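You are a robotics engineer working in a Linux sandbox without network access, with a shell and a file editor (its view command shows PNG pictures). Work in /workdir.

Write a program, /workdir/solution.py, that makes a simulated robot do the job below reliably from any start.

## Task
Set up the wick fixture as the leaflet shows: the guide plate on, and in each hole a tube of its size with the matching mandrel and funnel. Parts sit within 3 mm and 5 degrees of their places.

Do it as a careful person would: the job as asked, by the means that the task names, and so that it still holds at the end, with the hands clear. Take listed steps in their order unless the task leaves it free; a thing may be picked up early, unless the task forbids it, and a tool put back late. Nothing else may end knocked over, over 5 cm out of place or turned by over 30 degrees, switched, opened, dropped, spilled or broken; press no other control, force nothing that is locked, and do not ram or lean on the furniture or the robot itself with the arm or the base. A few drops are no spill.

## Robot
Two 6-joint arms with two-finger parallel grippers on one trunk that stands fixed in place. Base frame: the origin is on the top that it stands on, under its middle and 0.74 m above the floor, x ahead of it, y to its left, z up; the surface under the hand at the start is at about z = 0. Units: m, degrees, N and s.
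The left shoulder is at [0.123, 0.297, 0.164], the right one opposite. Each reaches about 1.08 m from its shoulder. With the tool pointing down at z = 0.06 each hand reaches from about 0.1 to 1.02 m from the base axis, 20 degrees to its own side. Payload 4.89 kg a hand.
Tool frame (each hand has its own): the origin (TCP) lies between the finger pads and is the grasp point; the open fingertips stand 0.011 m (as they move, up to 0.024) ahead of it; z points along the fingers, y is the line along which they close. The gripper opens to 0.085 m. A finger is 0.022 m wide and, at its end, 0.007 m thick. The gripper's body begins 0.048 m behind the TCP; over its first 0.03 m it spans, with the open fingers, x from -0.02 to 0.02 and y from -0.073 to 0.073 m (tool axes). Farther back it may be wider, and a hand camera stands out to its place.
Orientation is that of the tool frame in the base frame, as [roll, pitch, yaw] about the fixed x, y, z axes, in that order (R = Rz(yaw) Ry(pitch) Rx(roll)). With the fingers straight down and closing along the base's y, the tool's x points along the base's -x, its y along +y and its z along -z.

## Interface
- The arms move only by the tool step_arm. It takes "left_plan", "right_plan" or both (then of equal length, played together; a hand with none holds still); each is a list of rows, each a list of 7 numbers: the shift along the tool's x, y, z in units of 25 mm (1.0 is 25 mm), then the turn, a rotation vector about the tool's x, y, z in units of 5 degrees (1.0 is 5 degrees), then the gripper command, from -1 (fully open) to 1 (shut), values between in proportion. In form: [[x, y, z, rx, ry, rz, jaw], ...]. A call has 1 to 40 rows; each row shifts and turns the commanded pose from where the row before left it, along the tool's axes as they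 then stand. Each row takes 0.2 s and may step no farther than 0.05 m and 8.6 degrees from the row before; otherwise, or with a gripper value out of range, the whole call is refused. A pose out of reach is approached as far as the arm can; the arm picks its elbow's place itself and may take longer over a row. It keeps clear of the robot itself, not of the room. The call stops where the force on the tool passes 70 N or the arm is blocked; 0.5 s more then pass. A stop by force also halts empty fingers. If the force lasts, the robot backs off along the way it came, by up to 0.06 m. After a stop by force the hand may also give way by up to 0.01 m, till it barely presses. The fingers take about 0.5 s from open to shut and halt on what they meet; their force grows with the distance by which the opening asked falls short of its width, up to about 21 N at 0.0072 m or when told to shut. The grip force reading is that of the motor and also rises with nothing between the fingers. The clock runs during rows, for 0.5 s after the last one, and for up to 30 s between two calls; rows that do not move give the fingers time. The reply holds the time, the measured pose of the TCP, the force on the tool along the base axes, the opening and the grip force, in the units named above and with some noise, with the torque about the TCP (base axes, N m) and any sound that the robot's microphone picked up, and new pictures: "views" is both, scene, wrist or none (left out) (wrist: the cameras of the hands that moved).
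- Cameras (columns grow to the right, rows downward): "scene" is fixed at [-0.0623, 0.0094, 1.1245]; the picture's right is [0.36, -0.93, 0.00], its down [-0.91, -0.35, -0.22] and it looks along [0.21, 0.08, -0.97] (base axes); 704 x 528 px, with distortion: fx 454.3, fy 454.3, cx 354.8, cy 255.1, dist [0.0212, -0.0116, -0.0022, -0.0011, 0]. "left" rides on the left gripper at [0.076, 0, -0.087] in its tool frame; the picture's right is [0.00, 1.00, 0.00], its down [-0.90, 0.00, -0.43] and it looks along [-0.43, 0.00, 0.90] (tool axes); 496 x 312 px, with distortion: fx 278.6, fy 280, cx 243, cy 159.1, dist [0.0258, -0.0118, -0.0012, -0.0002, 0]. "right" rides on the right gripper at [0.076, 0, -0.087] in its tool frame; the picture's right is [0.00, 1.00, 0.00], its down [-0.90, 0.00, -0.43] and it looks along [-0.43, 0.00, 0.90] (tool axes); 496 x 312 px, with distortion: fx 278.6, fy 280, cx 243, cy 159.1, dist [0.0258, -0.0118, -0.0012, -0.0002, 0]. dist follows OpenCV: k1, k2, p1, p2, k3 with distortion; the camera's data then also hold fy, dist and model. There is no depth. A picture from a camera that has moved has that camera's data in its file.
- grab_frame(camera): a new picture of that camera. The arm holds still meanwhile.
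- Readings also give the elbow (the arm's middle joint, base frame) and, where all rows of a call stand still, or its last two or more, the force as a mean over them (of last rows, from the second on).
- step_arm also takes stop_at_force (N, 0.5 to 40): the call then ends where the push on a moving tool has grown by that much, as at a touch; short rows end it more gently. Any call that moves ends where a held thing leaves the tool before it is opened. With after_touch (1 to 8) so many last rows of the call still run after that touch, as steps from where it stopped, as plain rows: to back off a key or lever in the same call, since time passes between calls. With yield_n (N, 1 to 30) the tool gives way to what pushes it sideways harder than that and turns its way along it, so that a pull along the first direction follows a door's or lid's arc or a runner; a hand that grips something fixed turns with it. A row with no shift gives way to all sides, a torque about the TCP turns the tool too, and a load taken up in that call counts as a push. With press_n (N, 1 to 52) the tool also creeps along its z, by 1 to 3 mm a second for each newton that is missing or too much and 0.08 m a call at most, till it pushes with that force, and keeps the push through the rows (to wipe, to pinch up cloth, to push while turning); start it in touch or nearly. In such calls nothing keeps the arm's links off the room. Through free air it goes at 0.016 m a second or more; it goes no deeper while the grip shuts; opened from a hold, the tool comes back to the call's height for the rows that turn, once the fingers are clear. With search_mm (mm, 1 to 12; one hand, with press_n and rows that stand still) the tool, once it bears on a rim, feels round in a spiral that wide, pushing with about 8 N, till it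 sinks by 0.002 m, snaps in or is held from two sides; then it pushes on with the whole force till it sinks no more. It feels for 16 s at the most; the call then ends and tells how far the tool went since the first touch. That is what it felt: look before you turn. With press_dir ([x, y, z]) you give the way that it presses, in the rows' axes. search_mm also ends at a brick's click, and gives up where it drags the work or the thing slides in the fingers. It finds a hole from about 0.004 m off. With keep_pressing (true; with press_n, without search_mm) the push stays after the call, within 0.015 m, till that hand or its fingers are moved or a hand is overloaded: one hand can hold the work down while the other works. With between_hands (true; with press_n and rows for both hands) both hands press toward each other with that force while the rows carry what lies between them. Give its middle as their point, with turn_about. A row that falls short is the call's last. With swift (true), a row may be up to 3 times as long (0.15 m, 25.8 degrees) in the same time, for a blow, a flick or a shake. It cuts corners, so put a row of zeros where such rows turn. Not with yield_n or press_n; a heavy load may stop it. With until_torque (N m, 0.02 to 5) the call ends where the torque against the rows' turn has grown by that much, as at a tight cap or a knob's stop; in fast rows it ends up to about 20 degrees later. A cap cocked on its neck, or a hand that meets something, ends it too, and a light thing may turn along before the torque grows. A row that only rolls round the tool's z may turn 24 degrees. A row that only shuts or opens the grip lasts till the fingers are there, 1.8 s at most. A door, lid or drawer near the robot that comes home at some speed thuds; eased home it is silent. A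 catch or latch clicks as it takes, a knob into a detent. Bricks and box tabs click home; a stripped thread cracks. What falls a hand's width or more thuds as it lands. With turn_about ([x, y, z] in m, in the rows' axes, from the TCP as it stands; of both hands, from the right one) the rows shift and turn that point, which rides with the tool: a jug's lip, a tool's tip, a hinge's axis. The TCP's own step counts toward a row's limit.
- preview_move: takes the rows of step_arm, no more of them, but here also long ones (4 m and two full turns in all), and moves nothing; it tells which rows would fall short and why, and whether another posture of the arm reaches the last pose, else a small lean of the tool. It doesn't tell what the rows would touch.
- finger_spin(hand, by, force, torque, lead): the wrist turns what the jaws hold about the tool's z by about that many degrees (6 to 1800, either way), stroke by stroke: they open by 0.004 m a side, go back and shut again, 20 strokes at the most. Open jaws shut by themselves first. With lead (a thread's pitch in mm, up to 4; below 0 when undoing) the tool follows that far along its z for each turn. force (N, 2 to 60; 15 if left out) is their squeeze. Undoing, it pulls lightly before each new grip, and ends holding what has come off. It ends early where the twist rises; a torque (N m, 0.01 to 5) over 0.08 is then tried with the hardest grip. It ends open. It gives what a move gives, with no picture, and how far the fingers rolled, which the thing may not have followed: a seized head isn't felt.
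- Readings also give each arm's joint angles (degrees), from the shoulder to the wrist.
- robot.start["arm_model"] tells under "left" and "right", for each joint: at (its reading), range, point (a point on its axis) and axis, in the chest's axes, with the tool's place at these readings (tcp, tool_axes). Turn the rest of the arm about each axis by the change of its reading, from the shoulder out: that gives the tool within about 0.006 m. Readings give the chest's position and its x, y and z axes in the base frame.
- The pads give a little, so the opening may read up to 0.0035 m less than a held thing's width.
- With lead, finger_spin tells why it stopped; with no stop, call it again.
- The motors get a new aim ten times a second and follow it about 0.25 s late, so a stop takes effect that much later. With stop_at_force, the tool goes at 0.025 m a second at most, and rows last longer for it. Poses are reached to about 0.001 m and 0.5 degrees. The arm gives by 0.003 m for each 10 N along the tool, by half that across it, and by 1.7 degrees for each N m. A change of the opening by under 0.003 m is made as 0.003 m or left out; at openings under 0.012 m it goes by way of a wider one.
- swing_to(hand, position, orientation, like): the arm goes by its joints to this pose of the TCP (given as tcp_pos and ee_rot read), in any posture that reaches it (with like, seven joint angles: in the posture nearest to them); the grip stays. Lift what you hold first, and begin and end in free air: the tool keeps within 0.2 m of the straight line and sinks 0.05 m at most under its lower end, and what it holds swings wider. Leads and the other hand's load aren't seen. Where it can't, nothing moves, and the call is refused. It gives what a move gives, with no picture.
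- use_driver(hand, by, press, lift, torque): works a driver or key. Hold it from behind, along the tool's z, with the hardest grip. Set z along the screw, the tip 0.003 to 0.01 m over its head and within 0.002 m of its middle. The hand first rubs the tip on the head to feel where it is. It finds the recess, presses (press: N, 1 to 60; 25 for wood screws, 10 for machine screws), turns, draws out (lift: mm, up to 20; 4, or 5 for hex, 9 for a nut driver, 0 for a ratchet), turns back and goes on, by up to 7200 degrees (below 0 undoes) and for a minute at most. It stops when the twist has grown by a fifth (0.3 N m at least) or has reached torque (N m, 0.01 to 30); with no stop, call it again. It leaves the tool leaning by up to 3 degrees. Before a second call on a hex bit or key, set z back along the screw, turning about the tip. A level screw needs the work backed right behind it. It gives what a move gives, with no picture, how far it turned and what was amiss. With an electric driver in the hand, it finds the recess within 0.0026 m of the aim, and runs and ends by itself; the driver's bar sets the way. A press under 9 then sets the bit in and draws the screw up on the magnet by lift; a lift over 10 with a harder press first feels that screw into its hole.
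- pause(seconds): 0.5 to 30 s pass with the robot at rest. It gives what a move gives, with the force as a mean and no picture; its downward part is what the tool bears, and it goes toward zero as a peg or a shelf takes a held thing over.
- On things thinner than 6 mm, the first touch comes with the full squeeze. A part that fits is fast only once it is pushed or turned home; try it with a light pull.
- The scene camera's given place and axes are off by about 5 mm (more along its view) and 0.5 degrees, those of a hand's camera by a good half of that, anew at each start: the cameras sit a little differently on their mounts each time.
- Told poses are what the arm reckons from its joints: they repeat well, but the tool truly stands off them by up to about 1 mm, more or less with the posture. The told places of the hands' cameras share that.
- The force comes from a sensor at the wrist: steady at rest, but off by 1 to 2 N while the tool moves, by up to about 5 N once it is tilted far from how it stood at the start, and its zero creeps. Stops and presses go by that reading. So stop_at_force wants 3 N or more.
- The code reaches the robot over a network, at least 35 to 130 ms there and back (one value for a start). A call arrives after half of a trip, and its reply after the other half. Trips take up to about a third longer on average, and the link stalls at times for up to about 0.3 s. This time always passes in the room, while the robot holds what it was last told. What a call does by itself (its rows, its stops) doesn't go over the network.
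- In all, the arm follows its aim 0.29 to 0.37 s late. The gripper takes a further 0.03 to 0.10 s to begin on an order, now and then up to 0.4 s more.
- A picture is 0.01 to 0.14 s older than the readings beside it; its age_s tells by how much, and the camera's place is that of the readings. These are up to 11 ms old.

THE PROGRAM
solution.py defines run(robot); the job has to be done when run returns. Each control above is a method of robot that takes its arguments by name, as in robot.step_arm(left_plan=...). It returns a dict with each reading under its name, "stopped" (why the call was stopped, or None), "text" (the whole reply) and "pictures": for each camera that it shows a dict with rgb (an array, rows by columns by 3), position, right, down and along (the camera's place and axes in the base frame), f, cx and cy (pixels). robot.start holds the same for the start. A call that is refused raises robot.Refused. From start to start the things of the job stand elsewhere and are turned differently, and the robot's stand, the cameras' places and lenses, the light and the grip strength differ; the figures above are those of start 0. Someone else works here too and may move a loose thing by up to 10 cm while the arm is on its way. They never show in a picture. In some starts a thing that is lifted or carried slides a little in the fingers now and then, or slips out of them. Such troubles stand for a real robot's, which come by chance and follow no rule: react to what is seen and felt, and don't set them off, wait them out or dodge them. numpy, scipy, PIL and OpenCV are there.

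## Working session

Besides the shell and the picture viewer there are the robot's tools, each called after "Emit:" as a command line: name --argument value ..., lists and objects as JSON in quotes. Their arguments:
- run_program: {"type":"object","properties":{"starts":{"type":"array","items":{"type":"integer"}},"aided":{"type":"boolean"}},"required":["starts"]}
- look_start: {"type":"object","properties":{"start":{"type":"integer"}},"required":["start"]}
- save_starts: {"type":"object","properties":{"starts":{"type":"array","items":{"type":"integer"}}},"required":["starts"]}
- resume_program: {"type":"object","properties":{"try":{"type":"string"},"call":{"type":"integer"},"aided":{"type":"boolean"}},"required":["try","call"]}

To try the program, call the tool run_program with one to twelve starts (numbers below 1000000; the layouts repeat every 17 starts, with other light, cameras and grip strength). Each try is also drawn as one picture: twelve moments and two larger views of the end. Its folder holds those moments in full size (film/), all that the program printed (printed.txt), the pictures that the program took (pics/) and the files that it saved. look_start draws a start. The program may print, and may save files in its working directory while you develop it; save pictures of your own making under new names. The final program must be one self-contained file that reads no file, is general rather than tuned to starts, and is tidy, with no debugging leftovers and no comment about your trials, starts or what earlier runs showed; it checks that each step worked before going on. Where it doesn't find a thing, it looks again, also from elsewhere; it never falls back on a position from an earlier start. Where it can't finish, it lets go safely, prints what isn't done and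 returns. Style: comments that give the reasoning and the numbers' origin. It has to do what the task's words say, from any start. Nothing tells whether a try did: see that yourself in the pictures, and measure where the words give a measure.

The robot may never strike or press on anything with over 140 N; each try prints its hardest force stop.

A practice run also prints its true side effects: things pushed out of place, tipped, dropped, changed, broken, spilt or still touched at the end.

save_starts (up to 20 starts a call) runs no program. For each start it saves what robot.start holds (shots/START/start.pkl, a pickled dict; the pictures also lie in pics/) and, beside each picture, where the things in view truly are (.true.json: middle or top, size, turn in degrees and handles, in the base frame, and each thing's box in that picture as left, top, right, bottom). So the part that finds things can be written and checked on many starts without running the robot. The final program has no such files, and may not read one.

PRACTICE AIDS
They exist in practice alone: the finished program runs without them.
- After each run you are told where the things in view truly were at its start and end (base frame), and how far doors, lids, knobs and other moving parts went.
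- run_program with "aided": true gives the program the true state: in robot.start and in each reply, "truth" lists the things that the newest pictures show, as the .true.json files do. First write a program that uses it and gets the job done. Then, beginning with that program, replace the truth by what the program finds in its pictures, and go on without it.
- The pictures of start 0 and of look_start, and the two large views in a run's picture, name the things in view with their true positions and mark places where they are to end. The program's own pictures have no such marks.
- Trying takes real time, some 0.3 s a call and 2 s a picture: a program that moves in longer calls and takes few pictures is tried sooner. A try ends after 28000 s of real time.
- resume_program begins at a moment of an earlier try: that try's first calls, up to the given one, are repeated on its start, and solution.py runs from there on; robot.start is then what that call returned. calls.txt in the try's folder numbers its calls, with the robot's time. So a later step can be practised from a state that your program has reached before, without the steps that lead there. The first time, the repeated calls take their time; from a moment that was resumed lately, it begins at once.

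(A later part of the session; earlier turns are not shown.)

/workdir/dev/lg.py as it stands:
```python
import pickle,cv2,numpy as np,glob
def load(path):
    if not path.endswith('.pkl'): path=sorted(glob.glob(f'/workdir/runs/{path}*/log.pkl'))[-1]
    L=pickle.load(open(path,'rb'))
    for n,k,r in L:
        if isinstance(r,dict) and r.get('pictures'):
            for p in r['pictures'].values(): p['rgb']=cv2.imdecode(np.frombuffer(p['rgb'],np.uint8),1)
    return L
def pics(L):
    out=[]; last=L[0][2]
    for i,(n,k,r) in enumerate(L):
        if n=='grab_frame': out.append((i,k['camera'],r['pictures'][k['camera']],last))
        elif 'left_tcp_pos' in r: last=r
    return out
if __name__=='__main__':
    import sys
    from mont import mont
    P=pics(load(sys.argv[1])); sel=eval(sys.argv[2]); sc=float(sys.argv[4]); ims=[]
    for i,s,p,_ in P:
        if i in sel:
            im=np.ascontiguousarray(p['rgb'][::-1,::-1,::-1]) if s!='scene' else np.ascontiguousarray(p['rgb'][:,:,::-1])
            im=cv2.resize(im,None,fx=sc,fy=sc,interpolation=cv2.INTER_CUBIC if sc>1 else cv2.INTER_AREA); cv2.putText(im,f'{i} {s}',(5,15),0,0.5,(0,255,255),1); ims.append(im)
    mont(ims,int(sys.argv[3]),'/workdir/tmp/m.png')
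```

```bash
cd /workdir; for s in 31; do echo == $s; grep -v -E "rack |sizes|located|calibrated|funnel (True|False)" runs/013_start$s/debug.txt | tail -50| cut -c1-220; done; grep -h -E "lifted|prior" runs/013_start{29,30,31,34}/debug.txt | awk '{print $3,$4,$5,$6,$7}' | paste - - | column -t
```

```text
== 31
[298 t376]   feel False 15.45 [0.0,0.1,-1.7] 0.0088
[299 t377]   feel False 12.55 [0.1,0.2,-1.1] 0.0088
[300 t398]   search -1.454 [-2.1647,2.2768] [0.9,-0.5,3.9] 0.0088
[301 t399]   feel False -1.354 [0.3,-0.4,0.5] 0.0088
[304 t402] check wide mandrel [-0.4,0.4,-0.3][0.0,0.1,0.1] 0.7632 T[thick [0.4,0.9,0.0] tilt 0 yaw -120.0]
[304 t402] plan wide funnel left 0.4482 [0.133,0.092,0.0405] [0.0,-0.0,0.0]
[306 t407] SETBACK the right arm was held up on its way [(0.028, array([0.3492, 0.6208, 0.359 ])), (0.0267, array([ 0.3577, -0.6192,  0.3624]))]
[307 t407] plan wide funnel right 0.4482 [0.271,-0.16,0.0405] [0.0,-0.0,0.0]
[311 t412] plan wide funnel right 0.4482 [0.2725,-0.1616,0.0405] [0.0,-0.0,0.0]
[318 t420] gripped 0.028 [0.5,-0.3,-0.8] [-0.3289,0.6619,0.3699]
[320 t421]   lifted T[wide [1.2,-0.9,-0.3] tilt 0 yaw 19.0]
[326 t424]   prior T[wide [0.8,0.8,0.2] tilt 0 yaw 64.0]
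[326 t424]   in hand [-0.4,1.3,0.0][-0.0,0.2,-0.0] 0.6284 0.7566 opening 0.028 T[wide [0.8,1.8,-0.1] tilt 0 yaw 64.0]
[326 t424]   seat [291.4,4.3,108.0][89.8,0.0,-0.0] 0.8189 [1.0206,1.0434]
[326 t424]   error [1.2,-1.4,0.0][0.0,-0.2,-0.0]
[328 t429]   feel False -0.3207 [0.8,0.1,0.4] 0.0275
[331 t432] check wide funnel [0.9,0.1,-2.4][-0.0,0.2,-0.0] 0.734 T[wide [1.4,1.3,0.0] tilt 0 yaw 70.0]
[331 t432] plan narrow funnel right 3.81 [0.1256,-0.2622,0.0426] [-120.0,-15.0,0.0]
[335 t439] plan narrow funnel right 3.049 [0.1284,-0.2594,0.0426] [75.0,15.0,0.0]
[342 t452] gripped 0.028 [0.3,0.3,-0.7] [0.2943,-0.578,0.6563]
[344 t453]   lifted T[narrow [0.2,1.6,-0.4] tilt 0 yaw 170.0]
[350 t459]   prior T[narrow [0.6,-1.0,-0.1] tilt 0 yaw 34.0]
[350 t459]   in hand [-0.1,0.2,0.5][0.0,-4.0,0.0] 0.7589 0.9062 opening 0.028 T[narrow [1.1,-0.7,-0.7] tilt 0 yaw 34.0]
[350 t459]   seat [291.2,47.5,108.0][89.8,0.0,-0.0] 0.9091 [0.693,-0.7664]
[350 t459]   error [-0.2,-1.0,0.4][-0.0,1.0,-3.8]
[356 t462]   prior T[narrow [2.3,-1.9,-1.1] tilt 4 yaw 34.0]
[356 t462]   in hand [-1.3,-0.1,1.9][0.0,-8.0,0.0] 0.8131 0.8092 opening 0.028 T[narrow [2.9,-3.5,-2.9] tilt 4 yaw 34.0]
[356 t462]   seat [291.2,47.4,108.0][89.8,0.0,-0.0] 0.9348 [0.6737,-0.8759]
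[356 t462]   error [-1.2,-4.4,2.5][-0.1,2.1,-7.7]
[362 t465]   prior T[narrow [2.8,-3.6,-3.3] tilt 12 yaw 34.0]
[362 t465]   in hand [-0.4,0.0,0.7][0.0,-1.0,0.0] 0.8531 0.8267 opening 0.028 T[narrow [2.6,-2.8,-3.8] tilt 12 yaw 34.0]
[362 t465]   seat [288.6,50.3,108.0][89.8,0.0,-0.0] 0 [-1.9939,2.0062]
[362 t465] SETBACK the place for the narrow funnel does not look as it should [(0.028, array([0.3492, 0.6208, 0.359 ])), (0.028, array([0.3037, 0.0487, 0.2107]))]
[364 t465]    now T[narrow [-61.6,-30.2,-0.0] tilt 0 yaw -153.0]
[367 t468]    now T[narrow [-61.6,-30.2,-0.0] tilt 0 yaw -153.0]
[367 t468] plan narrow funnel right 2.102 [0.1902,-0.232,0.0426] [0.0,15.0,0.0]
[371 t472] plan narrow funnel right 2.102 [0.1944,-0.2301,0.0426] [0.0,15.0,0.0]
[378 t480] gripped 0.0275 [-0.2,-0.1,-0.4] [0.4123,-0.6297,0.5305]
[380 t482]   lifted T[narrow [1.1,0.2,0.1] tilt 0 yaw -152.0]
[386 t487]   prior T[narrow [1.3,-0.2,0.3] tilt 0 yaw 148.0]
[386 t487]   in hand [-0.3,0.1,0.2][0.0,-3.6,0.1] 0.8048 0.8869 opening 0.0275 T[narrow [1.9,-0.2,0.2] tilt 0 yaw 148.0]
[386 t487]   seat [290.8,46.9,108.0][89.8,0.0,-0.0] 0.84 [0.2833,-1.3849]
[386 t487]   error [-0.8,-0.5,0.2][0.0,3.6,0.1]
[392 t490]   prior T[narrow [1.5,-1.8,-0.5] tilt 4 yaw 147.0]
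[392 t490]   in hand [0.1,-0.0,-0.1][0.0,0.0,0.0] 0.7805 0.875 opening 0.0275 T[narrow [1.3,-0.7,0.1] tilt 4 yaw 147.0]
[392 t490]   seat [290.9,46.2,108.0][89.8,0.0,-0.0] 0.9231 [0.3119,-2.1056]
[392 t490]   error [0.7,-0.3,-0.1][-0.0,-0.0,0.0]
[394 t494]   feel False 9.177 [0.7,-0.5,0.0] 0.0272
[395 t496]   feel True -0.7232 [0.6,-1.1,3.3] 0.0272
[398 t498] check narrow funnel [0.9,0.3,-11.6][-0.0,-0.0,0.1] 0.557 T[narrow [0.9,-1.8,0.0] tilt 0 yaw 149.0]bash: column: command not found
```

```bash
cd /workdir/dev; python - <<'E'
import lg,numpy as np
L=lg.load('013_start31')
for i in range(296,312):
    n,k,r=L[i]
    kk={a:(b if not isinstance(b,list) else (len(b), np.round(np.sum(b,0),2).tolist())) for a,b in k.items()}
    print(i,n,kk)
    if 'right_tcp_pos' in r: print('    ',r['time_s'],r['right_tcp_pos'],r['right_ee_rot'],r['right_gripper_width'],r['right_joint angles'],r['stopped'],r['right_wrist_force'])
    if n=='preview_move': print('    ',r['text'])
print(L[306][2]['text'])
E
```

```text
296 grab_frame {'camera': 'right'}
297 step_arm {'right_plan': (2, [-0.07, -0.5, 0.39, 0.05, -0.01, 0.0, 2.0])}
     369.8 [0.2912, 0.1373, 0.2557] [-179.5, -3.9, 135.0] 0.0088 [53.0, 13.6, 0.0, 88.1, 101.8, 86.1, 98.0] None [0.3, -0.3, -0.7]
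298 step_arm {'right_plan': (28, [-0.3, 0.03, 4.41, 0.0, 0.0, -0.0, 28.0]), 'stop_at_force': 4.0}
     375.5 [0.2912, 0.1366, 0.1637] [-179.6, -4.0, 135.0] 0.0088 [53.0, 17.4, 0.0, 97.4, 115.0, 86.0, 98.0] stopped in row 26 (right hand): the force on the tool changed by as much as was asked; the commanded pose now lies on the row's line, as far along as the tool got [0.0, 0.1, -1.7]
299 step_arm {'right_plan': (5, [-0.05, 0.0, 0.74, 0.0, 0.0, -0.0, 5.0]), 'stop_at_force': 4.0}
     376.8 [0.2907, 0.1367, 0.1608] [-179.6, -4.0, 135.0] 0.0088 [53.0, 17.6, 0.0, 97.7, 115.5, 86.0, 98.0] stopped in row 3 (right hand): the force on the tool changed by as much as was asked; the commanded pose now lies on the row's line, as far along as the tool got [0.1, 0.2, -1.1]
300 step_arm {'right_plan': (2, [-0.0, 0.0, 0.0, 0.0, 0.0, -0.0, 2.0]), 'press_n': 5.0, 'search_mm': 3.0, 'press_dir': (3, 0.94)}
     397.9 [0.2887, 0.1388, 0.1468] [-180.0, -3.8, 134.8] 0.0088 [53.4, 18.4, 0.0, 98.8, 117.8, 86.3, 98.6] None [0.9, -0.5, 3.9]
301 step_arm {'right_plan': (1, [-0.0, 0.0, 0.06, 0.0, 0.0, -0.0, 1.0]), 'stop_at_force': 4.0}
     399.0 [0.2885, 0.139, 0.1469] [-179.8, -3.9, 135.2] 0.0088 [53.4, 18.5, 0.0, 98.7, 117.6, 86.2, 98.1] stopped in row 1 (right hand): the force on the tool changed by as much as was asked; the commanded pose now lies on the row's line, as far along as the tool got [0.3, -0.4, 0.5]
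302 step_arm {'right_plan': (1, [0.0, 0.0, -0.0, 0.0, 0.0, -0.0, 0.37])}
     400.1 [0.2874, 0.1388, 0.1468] [-179.8, -3.9, 135.2] 0.0267 [53.4, 18.4, 0.0, 98.9, 117.6, 86.2, 98.2] None [0.7, 0.2, -0.4]
303 step_arm {'right_plan': (5, [0.16, 0.0, -2.47, 0.0, -0.0, -0.0, 1.87])}
     401.8 [0.2881, 0.1389, 0.2091] [-179.9, -3.9, 135.2] 0.0267 [53.4, 15.2, 0.0, 93.4, 108.9, 86.2, 98.2] None [0.3, -0.5, -1.1]
304 grab_frame {'camera': 'right'}
305 preview_move {'right_plan': (19, [-13.9, -26.1, -6.64, 0.3, -0.77, -9.01, 7.11])}
     every row is in reach
306 step_arm {'right_plan': (19, [-13.9, -26.1, -6.64, 0.3, -0.77, -9.01, 7.11])}
     406.7 [0.3577, -0.6192, 0.3624] [-179.8, -0.1, -179.4] 0.0267 [-55.6, -21.7, 0.0, 105.1, 83.4, 90.2, -56.2] None [0.5, 0.1, -0.8]
307 grab_frame {'camera': 'scene'}
308 step_arm {'right_plan': (1, [0.0, 0.0, -0.0, -0.0, -0.0, 0.0, -0.36])}
     408.1 [0.3577, -0.619, 0.3623] [-179.8, -0.1, -179.4] 0.0575 [-55.6, -21.8, 0.0, 105.1, 83.5, 90.2, -56.2] None [0.1, 0.3, -0.6]
309 preview_move {'right_plan': (13, [3.35, 18.41, 9.84, -0.04, -0.02, 0.12, -4.74])}
     every row is in reach
310 step_arm {'right_plan': (13, [3.35, 18.41, 9.84, -0.04, -0.02, 0.12, -4.74])}
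     411.6 [0.2697, -0.1588, 0.1155] [179.9, -0.2, 180.0] 0.0575 [27.5, -16.6, 0.0, 139.6, 122.9, 89.8, 27.5] None [0.8, -0.6, -0.7]
311 grab_frame {'camera': 'right'}
time_s: 406.7
left_tcp_pos: [0.3493, 0.6204, 0.359]
left_ee_rot: [-179.9, 0.3, 179.9]
left_wrist_force: [0.2, -0.6, 0.7]
left_wrist_torque: [0.08, 0.03, 0.0]
left_gripper_width: 0.028
left_finger_force: 0.1
left_joint angles: [-57.4, -22.8, 0.0, 106.2, 83.4, 89.7, -57.4]
left_elbow: [-0.023, 0.277, 0.5559]
right_tcp_pos: [0.3577, -0.6192, 0.3624]
right_ee_rot: [-179.8, -0.1, -179.4]
right_wrist_force: [0.5, 0.1, -0.8]
right_wrist_torque: [-0.02, 0.11, -0.01]
right_gripper_width: 0.0267
right_finger_force: 0.0
right_joint angles: [-55.6, -21.7, 0.0, 105.1, 83.4, 90.2, -56.2]
right_elbow: [-0.0232, -0.2859, 0.5591]
right joints allow a turn about the tool's z of: [230.0, -120.0]
chest position: [0.0001, -0.0, 0.1641]
chest axes: [[1.0, 0.0, 0.0], [0.0, 1.0, 0.0], [0.0, 0.0, 1.0]]
head pan, tilt: [16.6, 66.8]
```

```bash
cd /workdir; for s in 29 30 34; do echo == $s; grep -h -E "lifted|prior|check" runs/013_start$s/debug.txt | sed -E 's/.*(lifted|prior|check).*T\[([a-z]+) (\[[^]]*\]) tilt ([0-9]+).*/\2 \3 \4;/' | paste - - - ; done; python - <<'E'
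import sys; sys.path.insert(0,'/workdir/dev')
import lg
L=lg.load('013_start29')
for t in L[0][2]['truth']: print(t)
print([k for k in L[0][2]])
E
```

```text
== 29
guide [-0.3,-0.6,0.2] 0;	guide [0.2,0.2,0.0] 0;	guide [-0.4,-0.2,0.1] 0;
narrow [0.3,-0.2,-0.2] 0;	narrow [0.2,0.2,-0.1] 0;	narrow [-1.0,-0.2,0.1] 0;
wide [-0.8,-0.5,-0.2] 0;	wide [-0.5,-0.4,0.5] 0;	wide [-0.1,0.0,0.1] 0;
wide [0.1,0.1,-0.1] 0;	wide [-0.1,-0.5,0.5] 0;	wide [-0.7,-0.0,0.1] 1;
narrow [-0.7,0.2,-0.1] 0;	narrow [-0.1,0.6,-0.1] 0;	narrow [-0.3,-0.4,0.1] 0;
thin [-2.6,0.4,0.2] 1;	thin [-3.2,0.8,-0.4] 2;	thin [1.2,-2.4,0.1] 1;
thin [-2.4,-0.2,-0.3] 1;	thin [-2.0,0.4,-0.3] 3;	thin [-2.4,-0.2,0.1] 2;
thick [-3.1,-0.3,-0.1] 0;	thick [-2.4,0.2,0.7] 4;	thick [-2.2,0.2,0.1] 2;
thick [-2.8,-0.4,-0.3] 0;	thick [-2.5,0.2,0.3] 4;	thick [-1.4,-0.1,0.1] 2;
wide [0.2,0.2,-0.4] 0;	wide [-0.4,-0.1,-0.3] 0;	wide [1.4,-2.3,0.1] 0;
wide [0.2,-0.3,0.1] 0;	wide [-0.6,-0.4,-0.5] 0;	wide [-0.3,-2.0,0.1] 1;
narrow [-0.0,0.3,0.6] 0;	narrow [0.1,-0.5,0.0] 0;	narrow [-1.4,-1.5,0.1] 0;
narrow [0.2,-0.7,-0.8] 1;	narrow [-0.3,0.1,-0.3] 1;	narrow [0.6,0.6,0.1] 1;
== 30
guide [1.1,0.5,0.6] 0;	guide [0.3,-0.2,0.0] 6;	guide [-0.2,1.0,-1.4] 0;
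guide [1.4,1.3,0.2] 0;	narrow [1.4,1.3,0.6] 0;	narrow [1.7,-0.5,-0.0] 0;
narrow [2.0,0.4,0.2] 1;	wide [1.2,1.5,0.3] 0;	wide [2.1,-0.4,-0.4] 0;
wide [1.9,-0.3,0.2] 0;	wide [1.1,1.1,0.4] 0;	wide [1.7,0.2,-0.1] 0;
wide [1.1,0.4,0.2] 1;	narrow [1.0,0.0,-0.0] 0;	narrow [1.6,-1.0,-0.4] 0;
narrow [0.9,0.4,0.2] 2;	thin [-0.2,1.3,0.2] 1;	thin [-0.3,1.9,-0.3] 3;
thin [0.2,0.3,0.2] 2;	thin [1.7,1.0,0.2] 1;	thin [2.0,0.4,0.5] 1;
thin [1.5,1.3,0.2] 0;	thick [1.4,0.7,0.3] 0;	thick [1.6,0.3,0.0] 0;
thick [0.8,-0.1,0.2] 0;	thick [-0.2,-0.4,0.0] 0;	thick [-0.1,-0.4,-0.3] 4;
thick [-0.2,0.4,0.2] 3;	wide [2.2,0.3,-0.2] 0;	wide [1.1,-0.9,-0.5] 0;
wide [1.5,-0.3,0.2] 0;	wide [1.9,0.1,-0.1] 0;	wide [0.8,1.2,0.2] 0;
wide [1.0,1.4,0.2] 2;	narrow [2.2,-0.2,-0.3] 0;	narrow [1.4,-1.6,0.1] 0;
narrow [0.9,-1.7,-0.5] 3;	narrow [1.2,-1.7,0.2] 2;	narrow [1.7,-0.1,0.5] 0;
narrow [0.9,-1.4,-0.6] 0;	narrow [1.1,-1.4,-0.7] 3;	narrow [1.7,-0.7,0.6] 1;
narrow [1.6,-0.2,0.2] 0;		
== 34
guide [0.0,0.1,0.1] 0;	guide [-0.1,0.0,0.4] 0;	guide [0.0,0.5,0.2] 0;
narrow [-0.3,-0.0,0.0] 0;	narrow [-0.2,-0.1,0.5] 0;	narrow [-0.4,-0.1,0.2] 0;
wide [-0.5,-0.7,0.4] 0;	wide [-0.5,0.5,0.1] 0;	wide [-0.9,1.1,0.2] 1;
wide [-0.6,-0.1,0.0] 0;	wide [-0.4,0.0,0.3] 0;	wide [0.4,-0.9,0.2] 1;
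narrow [-0.1,-0.5,0.8] 0;	narrow [-0.6,-0.1,0.1] 0;	narrow [0.4,0.8,0.2] 1;
thin [0.2,-0.4,0.8] 0;	thin [0.1,0.7,0.2] 1;	thin [0.4,0.4,-0.0] 0;
thin [-0.8,0.5,0.4] 1;	thin [0.4,0.7,0.5] 0;	thin [0.7,-0.2,-0.0] 0;
thick [0.2,1.0,-0.2] 0;	thick [0.6,0.4,0.4] 0;	thick [1.4,-0.4,-0.0] 0;
thick [0.7,0.3,0.2] 0;	thick [0.5,-0.1,-0.1] 0;	thick [2.2,0.8,-0.0] 0;
wide [0.1,0.3,-0.2] 0;	wide [-0.8,0.9,0.1] 0;	wide [-0.3,-0.1,0.2] 0;
wide [1.0,-1.6,-0.1] 0;	wide [1.5,0.3,0.5] 0;	wide [1.2,1.0,-0.0] 0;
narrow [0.5,-0.7,-0.0] 0;	narrow [1.3,1.6,0.1] 0;	narrow [0.2,0.7,-0.0] 0;
narrow [-0.1,-0.5,-0.4] 0;	narrow [-0.8,0.3,0.2] 0;	narrow [-0.4,0.7,0.2] 0;
{'name': 'guide plate', 'centre': [0.13, 0.183, 0.005], 'size': [0.24, 0.036, 0.01], 'yaw': -124.0, 'tilt': 0, 'foot_top_z': [0.0, 0.01]}
{'name': 'wide copper tube', 'centre': [0.35, 0.223, 0.06], 'size': [0.012, 0.012, 0.11], 'yaw': -90.0, 'tilt': 0, 'foot_top_z': [0.005, 0.115]}
{'name': 'thick mandrel', 'centre': [0.35, -0.292, 0.068], 'size': [0.009, 0.009, 0.125], 'yaw': -90.0, 'tilt': 0, 'foot_top_z': [0.005, 0.13]}
{'name': 'wide funnel', 'centre': [0.167, -0.167, 0.016], 'size': [0.028, 0.027, 0.032], 'yaw': 126.0, 'tilt': 0, 'foot_top_z': [0.0, 0.032]}
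{'name': 'narrow copper tube', 'centre': [0.35, 0.267, 0.06], 'size': [0.01, 0.01, 0.11], 'yaw': -90.0, 'tilt': 0, 'foot_top_z': [0.005, 0.115]}
{'name': 'thin mandrel', 'centre': [0.35, -0.384, 0.068], 'size': [0.007, 0.007, 0.125], 'yaw': -90.0, 'tilt': 1, 'foot_top_z': [0.005, 0.13]}
{'name': 'narrow funnel', 'centre': [0.234, -0.12, 0.016], 'size': [0.028, 0.027, 0.032], 'yaw': 82.0, 'tilt': 0, 'foot_top_z': [0.0, 0.032]}
{'name': 'narrow copper tube', 'centre': [0.35, 0.132, 0.06], 'size': [0.01, 0.01, 0.11], 'yaw': -90.0, 'tilt': 0, 'foot_top_z': [0.005, 0.115]}
{'name': 'thin mandrel', 'centre': [0.351, -0.428, 0.068], 'size': [0.007, 0.007, 0.125], 'yaw': -90.0, 'tilt': 2, 'foot_top_z': [0.005, 0.13]}
{'name': 'narrow funnel', 'centre': [0.371, -0.207, 0.016], 'size': [0.028, 0.027, 0.032], 'yaw': 164.0, 'tilt': 0, 'foot_top_z': [0.0, 0.032]}
{'name': 'wide copper tube', 'centre': [0.35, 0.178, 0.06], 'size': [0.012, 0.012, 0.11], 'yaw': -90.0, 'tilt': 0, 'foot_top_z': [0.005, 0.115]}
{'name': 'thick mandrel', 'centre': [0.35, -0.337, 0.068], 'size': [0.009, 0.009, 0.125], 'yaw': -90.0, 'tilt': 0, 'foot_top_z': [0.005, 0.13]}
{'name': 'wide funnel', 'centre': [0.158, -0.038, 0.016], 'size': [0.028, 0.027, 0.032], 'yaw': -138.0, 'tilt': 0, 'foot_top_z': [0.0, 0.032]}
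{'name': 'wick leaflet', 'centre': [0.544, -0.08, 0.133], 'size': [0.42, 0.193, 0.265], 'yaw': -90.0, 'tilt': 0, 'foot_top_z': [0.0, 0.265]}
{'name': 'starter kit leaflet', 'centre': [0.851, -0.6, 0.133], 'size': [0.42, 0.193, 0.265], 'yaw': 90.0, 'tilt': 0, 'foot_top_z': [0.0, 0.265]}
['stopped', 'text', 'time_s', 'left_tcp_pos', 'left_ee_rot', 'left_wrist_force', 'left_wrist_torque', 'left_gripper_width', 'left_finger_force', 'left_joint angles', 'left_elbow', 'right_tcp_pos', 'right_ee_rot', 'right_wrist_force', 'right_wrist_torque', 'right_gripper_width', 'right_finger_force', 'right_joint angles', 'right_elbow', 'chest position', 'chest axes', 'head pan, tilt', 'truth', 'pictures', 'arm_model']
```

```bash
cd /workdir; sed -n 5,30p runs/013_start30/debug.txt | cut -c1-200; grep -n -B12 -A8 "thick.*tilt 4" runs/013_start30/debug.txt | cut -c1-200 | head -40; grep -n -m1 -B12 -A12 "prior T.thick.*tilt 4" runs/013_start29/debug.txt | cut -c1-200
```

```text
[68 t67] racks [0.8162,0.5138,0.2787,0.0153,0.0019,0.0002] [400.0,350.0,40.0][90.0,-0.0,0.0] [400.0,-209.0,40.0][90.0,-0.0,0.0] [0.25989237427711487, 0.06385048478841782]
[68 t67] plate [194.3,370.5,10.0][107.0,-0.0,0.0] [0.74, 0.42, 0.33]
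[68 t67] funnel True [0.289,-0.172] 0.4708
[68 t67] funnel True [0.265,0.059] 0.3919
[68 t67] funnel False [0.226,-0.1] 0.3906
[68 t67] funnel False [0.301,-0.28] 0.3605
[68 t67] plan guide plate left 6.127 [0.1967,0.3625,0.0264] [-73.0,45.0,0.0]
[72 t75]   located guide plate [194.6,369.3,10.0][107.6,-0.0,-0.0] 0.9441 T[guide [1.6,1.3,0.0] tilt 0 yaw -72.0]
[72 t75] plan guide plate left 6.122 [0.1971,0.3613,0.0265] [-72.4137,45.0,-0.0]
[76 t78]   located guide plate [194.4,369.2,10.1][107.6,-0.0,0.0] 0.9077 T[guide [1.4,1.2,0.1] tilt 0 yaw -72.0]
[76 t78]   located guide plate [194.5,369.2,10.1][107.6,-0.1,0.0] 0.9278 T[guide [1.5,1.2,0.1] tilt 0 yaw -72.0]
[79 t82] gripped 0.0361 [-2.3,1.7,1.5] [-0.2652,-0.429,-0.3834]
[81 t84]   lifted T[guide [1.1,0.5,0.6] tilt 0 yaw -72.0]
[87 t91]   prior T[guide [0.3,-0.2,0.0] tilt 6 yaw 90.0]
[87 t91]   in hand [-1.3,0.0,0.9][0.2,-5.3,-0.2] 0.7768 0.9806 opening 0.0361 T[guide [1.1,0.3,-0.5] tilt 6 yaw 90.0]
[87 t91]   seat [341.6,70.0,72.2][89.8,-0.0,-0.0] 0.8462 [0.0995,-0.2692]
[87 t91]   error [1.1,0.1,1.7][0.3,-5.3,-0.0]
[93 t94]   prior T[guide [-0.2,1.0,-1.4] tilt 0 yaw 90.0]
[93 t94]   in hand [0.3,-0.0,-0.3][0.0,-0.2,-0.0] 0.7468 0.9845 opening 0.0361 T[guide [0.8,0.3,0.1] tilt 0 yaw 90.0]
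[93 t94]   seat [341.4,70.3,72.2][89.9,-0.0,-0.0] 0.8056 [-0.1299,-0.055]
[93 t94]   error [-0.2,-0.2,-0.4][0.1,-0.2,0.0]
[95 t97]   feel False 17.7 [-2.3,-1.7,-2.2] 0.0361
[96 t99]   feel False 15.2 [0.5,-2.1,-2.1] 0.0361
[96 t99] STOPPED stopped in row 2 (left hand): it sank and bears again, or is held from two sides; the commanded pose is now the measured one
[97 t107]   search -1.696 [-0.7471,-0.222] [0.8,-1.7,-0.3] 0.0361
[98 t108]   feel False -1.796 [1.1,-1.7,1.1] 0.0361
186-[290 t370]    rack [401.6,-209.4,40.0][90.3,0.0,0.0] 0.9122
187-[290 t370]    sizes [(0.64, 0.68), (0.61, 0.53)]
188-[290 t370]   located wide mandrel [403.4,-142.2,5.1][90.3,0.5,-3.6] 0.675 T[thick [-0.6,1.3,-0.6] tilt 0 yaw -90.0]
189-[290 t370] plan wide mandrel right 1.339 [0.3955,-0.1412,0.1318] [0.0,-0.0,0.0]
190-[294 t373]    rack [401.5,-209.3,40.0][90.4,0.0,-0.0] 0.8919
191-[294 t373]    sizes [(0.56, 0.58), (0.48, 0.47)]
192-[294 t373]   located wide mandrel [403.2,-141.9,5.1][90.4,0.2,-3.5] 0.5833 T[thick [-0.7,1.3,-0.5] tilt 0 yaw -90.0]
193-[294 t373]    rack [401.5,-209.4,40.0][90.4,0.0,-0.0] 0.9122
194-[294 t373]    sizes [(0.6, 0.63), (0.57, 0.51)]
195-[294 t373]   located wide mandrel [403.3,-141.9,5.1][90.4,0.2,-3.6] 0.6292 T[thick [-0.6,1.3,-0.5] tilt 0 yaw -90.0]
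196-[297 t378] gripped 0.0088 [-0.6,-1.0,-1.3] [0.6094,0.5459,0.0752]
197-[299 t380]   lifted T[thick [-0.2,-0.4,0.0] tilt 0 yaw -90.0]
198:[305 t385]   prior T[thick [-0.1,-0.4,-0.3] tilt 4 yaw -90.0]
199:[305 t385]   in hand [-0.0,-0.4,-0.0][-0.0,0.0,-0.3] 0 0.434 opening 0.0088 T[thick [-0.1,-0.5,-0.2] tilt 4 yaw -90.0]
200-[305 t385]   seat [341.8,138.4,20.7][90.3,-0.0,-0.0] 0.8827 [0.7123,0.093]
201-[305 t385]   error [-0.1,-0.7,0.0][0.0,0.3,0.0]
202-[307 t393]   feel False -0.5259 [-1.7,-0.4,-0.1] 0.0088
203-[310 t396] check wide mandrel [1.0,-1.0,6.7][0.0,0.1,0.0] 0.8553 T[thick [-0.2,0.4,0.2] tilt 3 yaw -90.0]
204-[310 t396] plan wide funnel right 0.4474 [0.289,-0.172,0.0405] [0.0,-0.0,0.0]
205-[314 t400]   located wide funnel [292.7,-170.1,0.0][-0.0,0.0,-0.0] 0.5957 T[wide [1.7,0.9,0.0] tilt 0 yaw 137.0]
206-[314 t400] plan wide funnel right 0.4474 [0.2927,-0.1701,0.0405] [0.0,-0.0,0.0]
207-[318 t404]   located wide funnel [293.1,-169.8,0.0][-0.0,0.0,-0.0] 0.9091 T[wide [2.1,1.2,0.0] tilt 0 yaw 137.0]
160-[258 t326]    rack [348.9,-360.2,40.0][90.0,0.0,-0.0] 0.8966
161-[258 t326]    sizes [(0.7, 0.72), (0.66, 0.51)]
162-[258 t326]   located wide mandrel [351.1,-337.7,5.1][90.0,-0.1,-3.6] 0.7167 T[thick [-2.8,-0.8,-0.5] tilt 0 yaw -90.0]
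163-[258 t326] plan wide mandrel right 1.604 [0.3399,-0.338,0.1339] [0.0,-15.0,0.0]
164-[262 t328]    rack [349.1,-360.3,40.0][90.1,0.0,0.0] 0.8767
165-[262 t328]    sizes [(0.77, 0.93), (0.68, 0.56)]
166-[262 t328]   located wide mandrel [348.9,-337.8,5.0][90.1,-0.2,0.4] 0.9339 T[thick [-0.7,-1.0,-0.5] tilt 0 yaw -90.0]
167-[262 t328]    rack [349.1,-360.3,40.0][90.1,0.0,0.0] 0.89
168-[262 t328]    sizes [(0.69, 0.72), (0.66, 0.55)]
169-[262 t328]   located wide mandrel [351.3,-337.8,5.1][90.1,-0.1,-3.7] 0.7167 T[thick [-2.7,-1.0,-0.5] tilt 0 yaw -90.0]
170-[265 t333] gripped 0.009 [-0.6,-0.3,-0.2] [0.069,0.2262,-0.0644]
171-[267 t335]   lifted T[thick [-3.1,-0.3,-0.1] tilt 0 yaw -90.0]
172:[273 t339]   prior T[thick [-2.4,0.2,0.7] tilt 4 yaw -90.0]
173-[273 t339]   in hand [0.3,-0.3,0.0][-0.0,0.0,0.2] 0 0.6272 opening 0.009 T[thick [-2.1,-0.6,0.7] tilt 4 yaw -90.0]
174-[273 t339]   seat [288.8,-147.8,20.6][90.1,-0.0,-0.0] 0.7857 [-0.3318,0.4244]
175-[273 t339]   error [1.0,0.0,0.1][-0.0,-0.2,0.0]
176-[275 t346]   feel False 13.52 [-1.1,-0.4,-1.5] 0.009
177-[276 t347]   feel False 13.22 [-1.0,-0.3,-1.0] 0.009
178-[276 t347] STOPPED stopped in row 2 (right hand): it sank and bears again, or is held from two sides; the commanded pose is now the measured one
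179-[277 t351]   search -0.4836 [-0.3311,-0.2625] [-0.3,0.2,0.2] 0.009
180-[278 t352]   feel False -0.4836 [0.0,0.1,0.3] 0.009
181-[281 t355] check wide mandrel [-0.4,1.0,-1.4][-0.0,0.1,-0.0] 0.5921 T[thick [-2.2,0.2,0.1] tilt 2 yaw -90.0]
182-[281 t355] plan wide mandrel right 1.349 [0.349,-0.2935,0.132] [0.0,-0.0,0.0]
183-[285 t358]    rack [349.1,-360.7,40.0][90.0,0.0,0.0] 0.9257
184-[285 t358]    sizes [(0.64, 0.52), (0.58, 0.57)]
```

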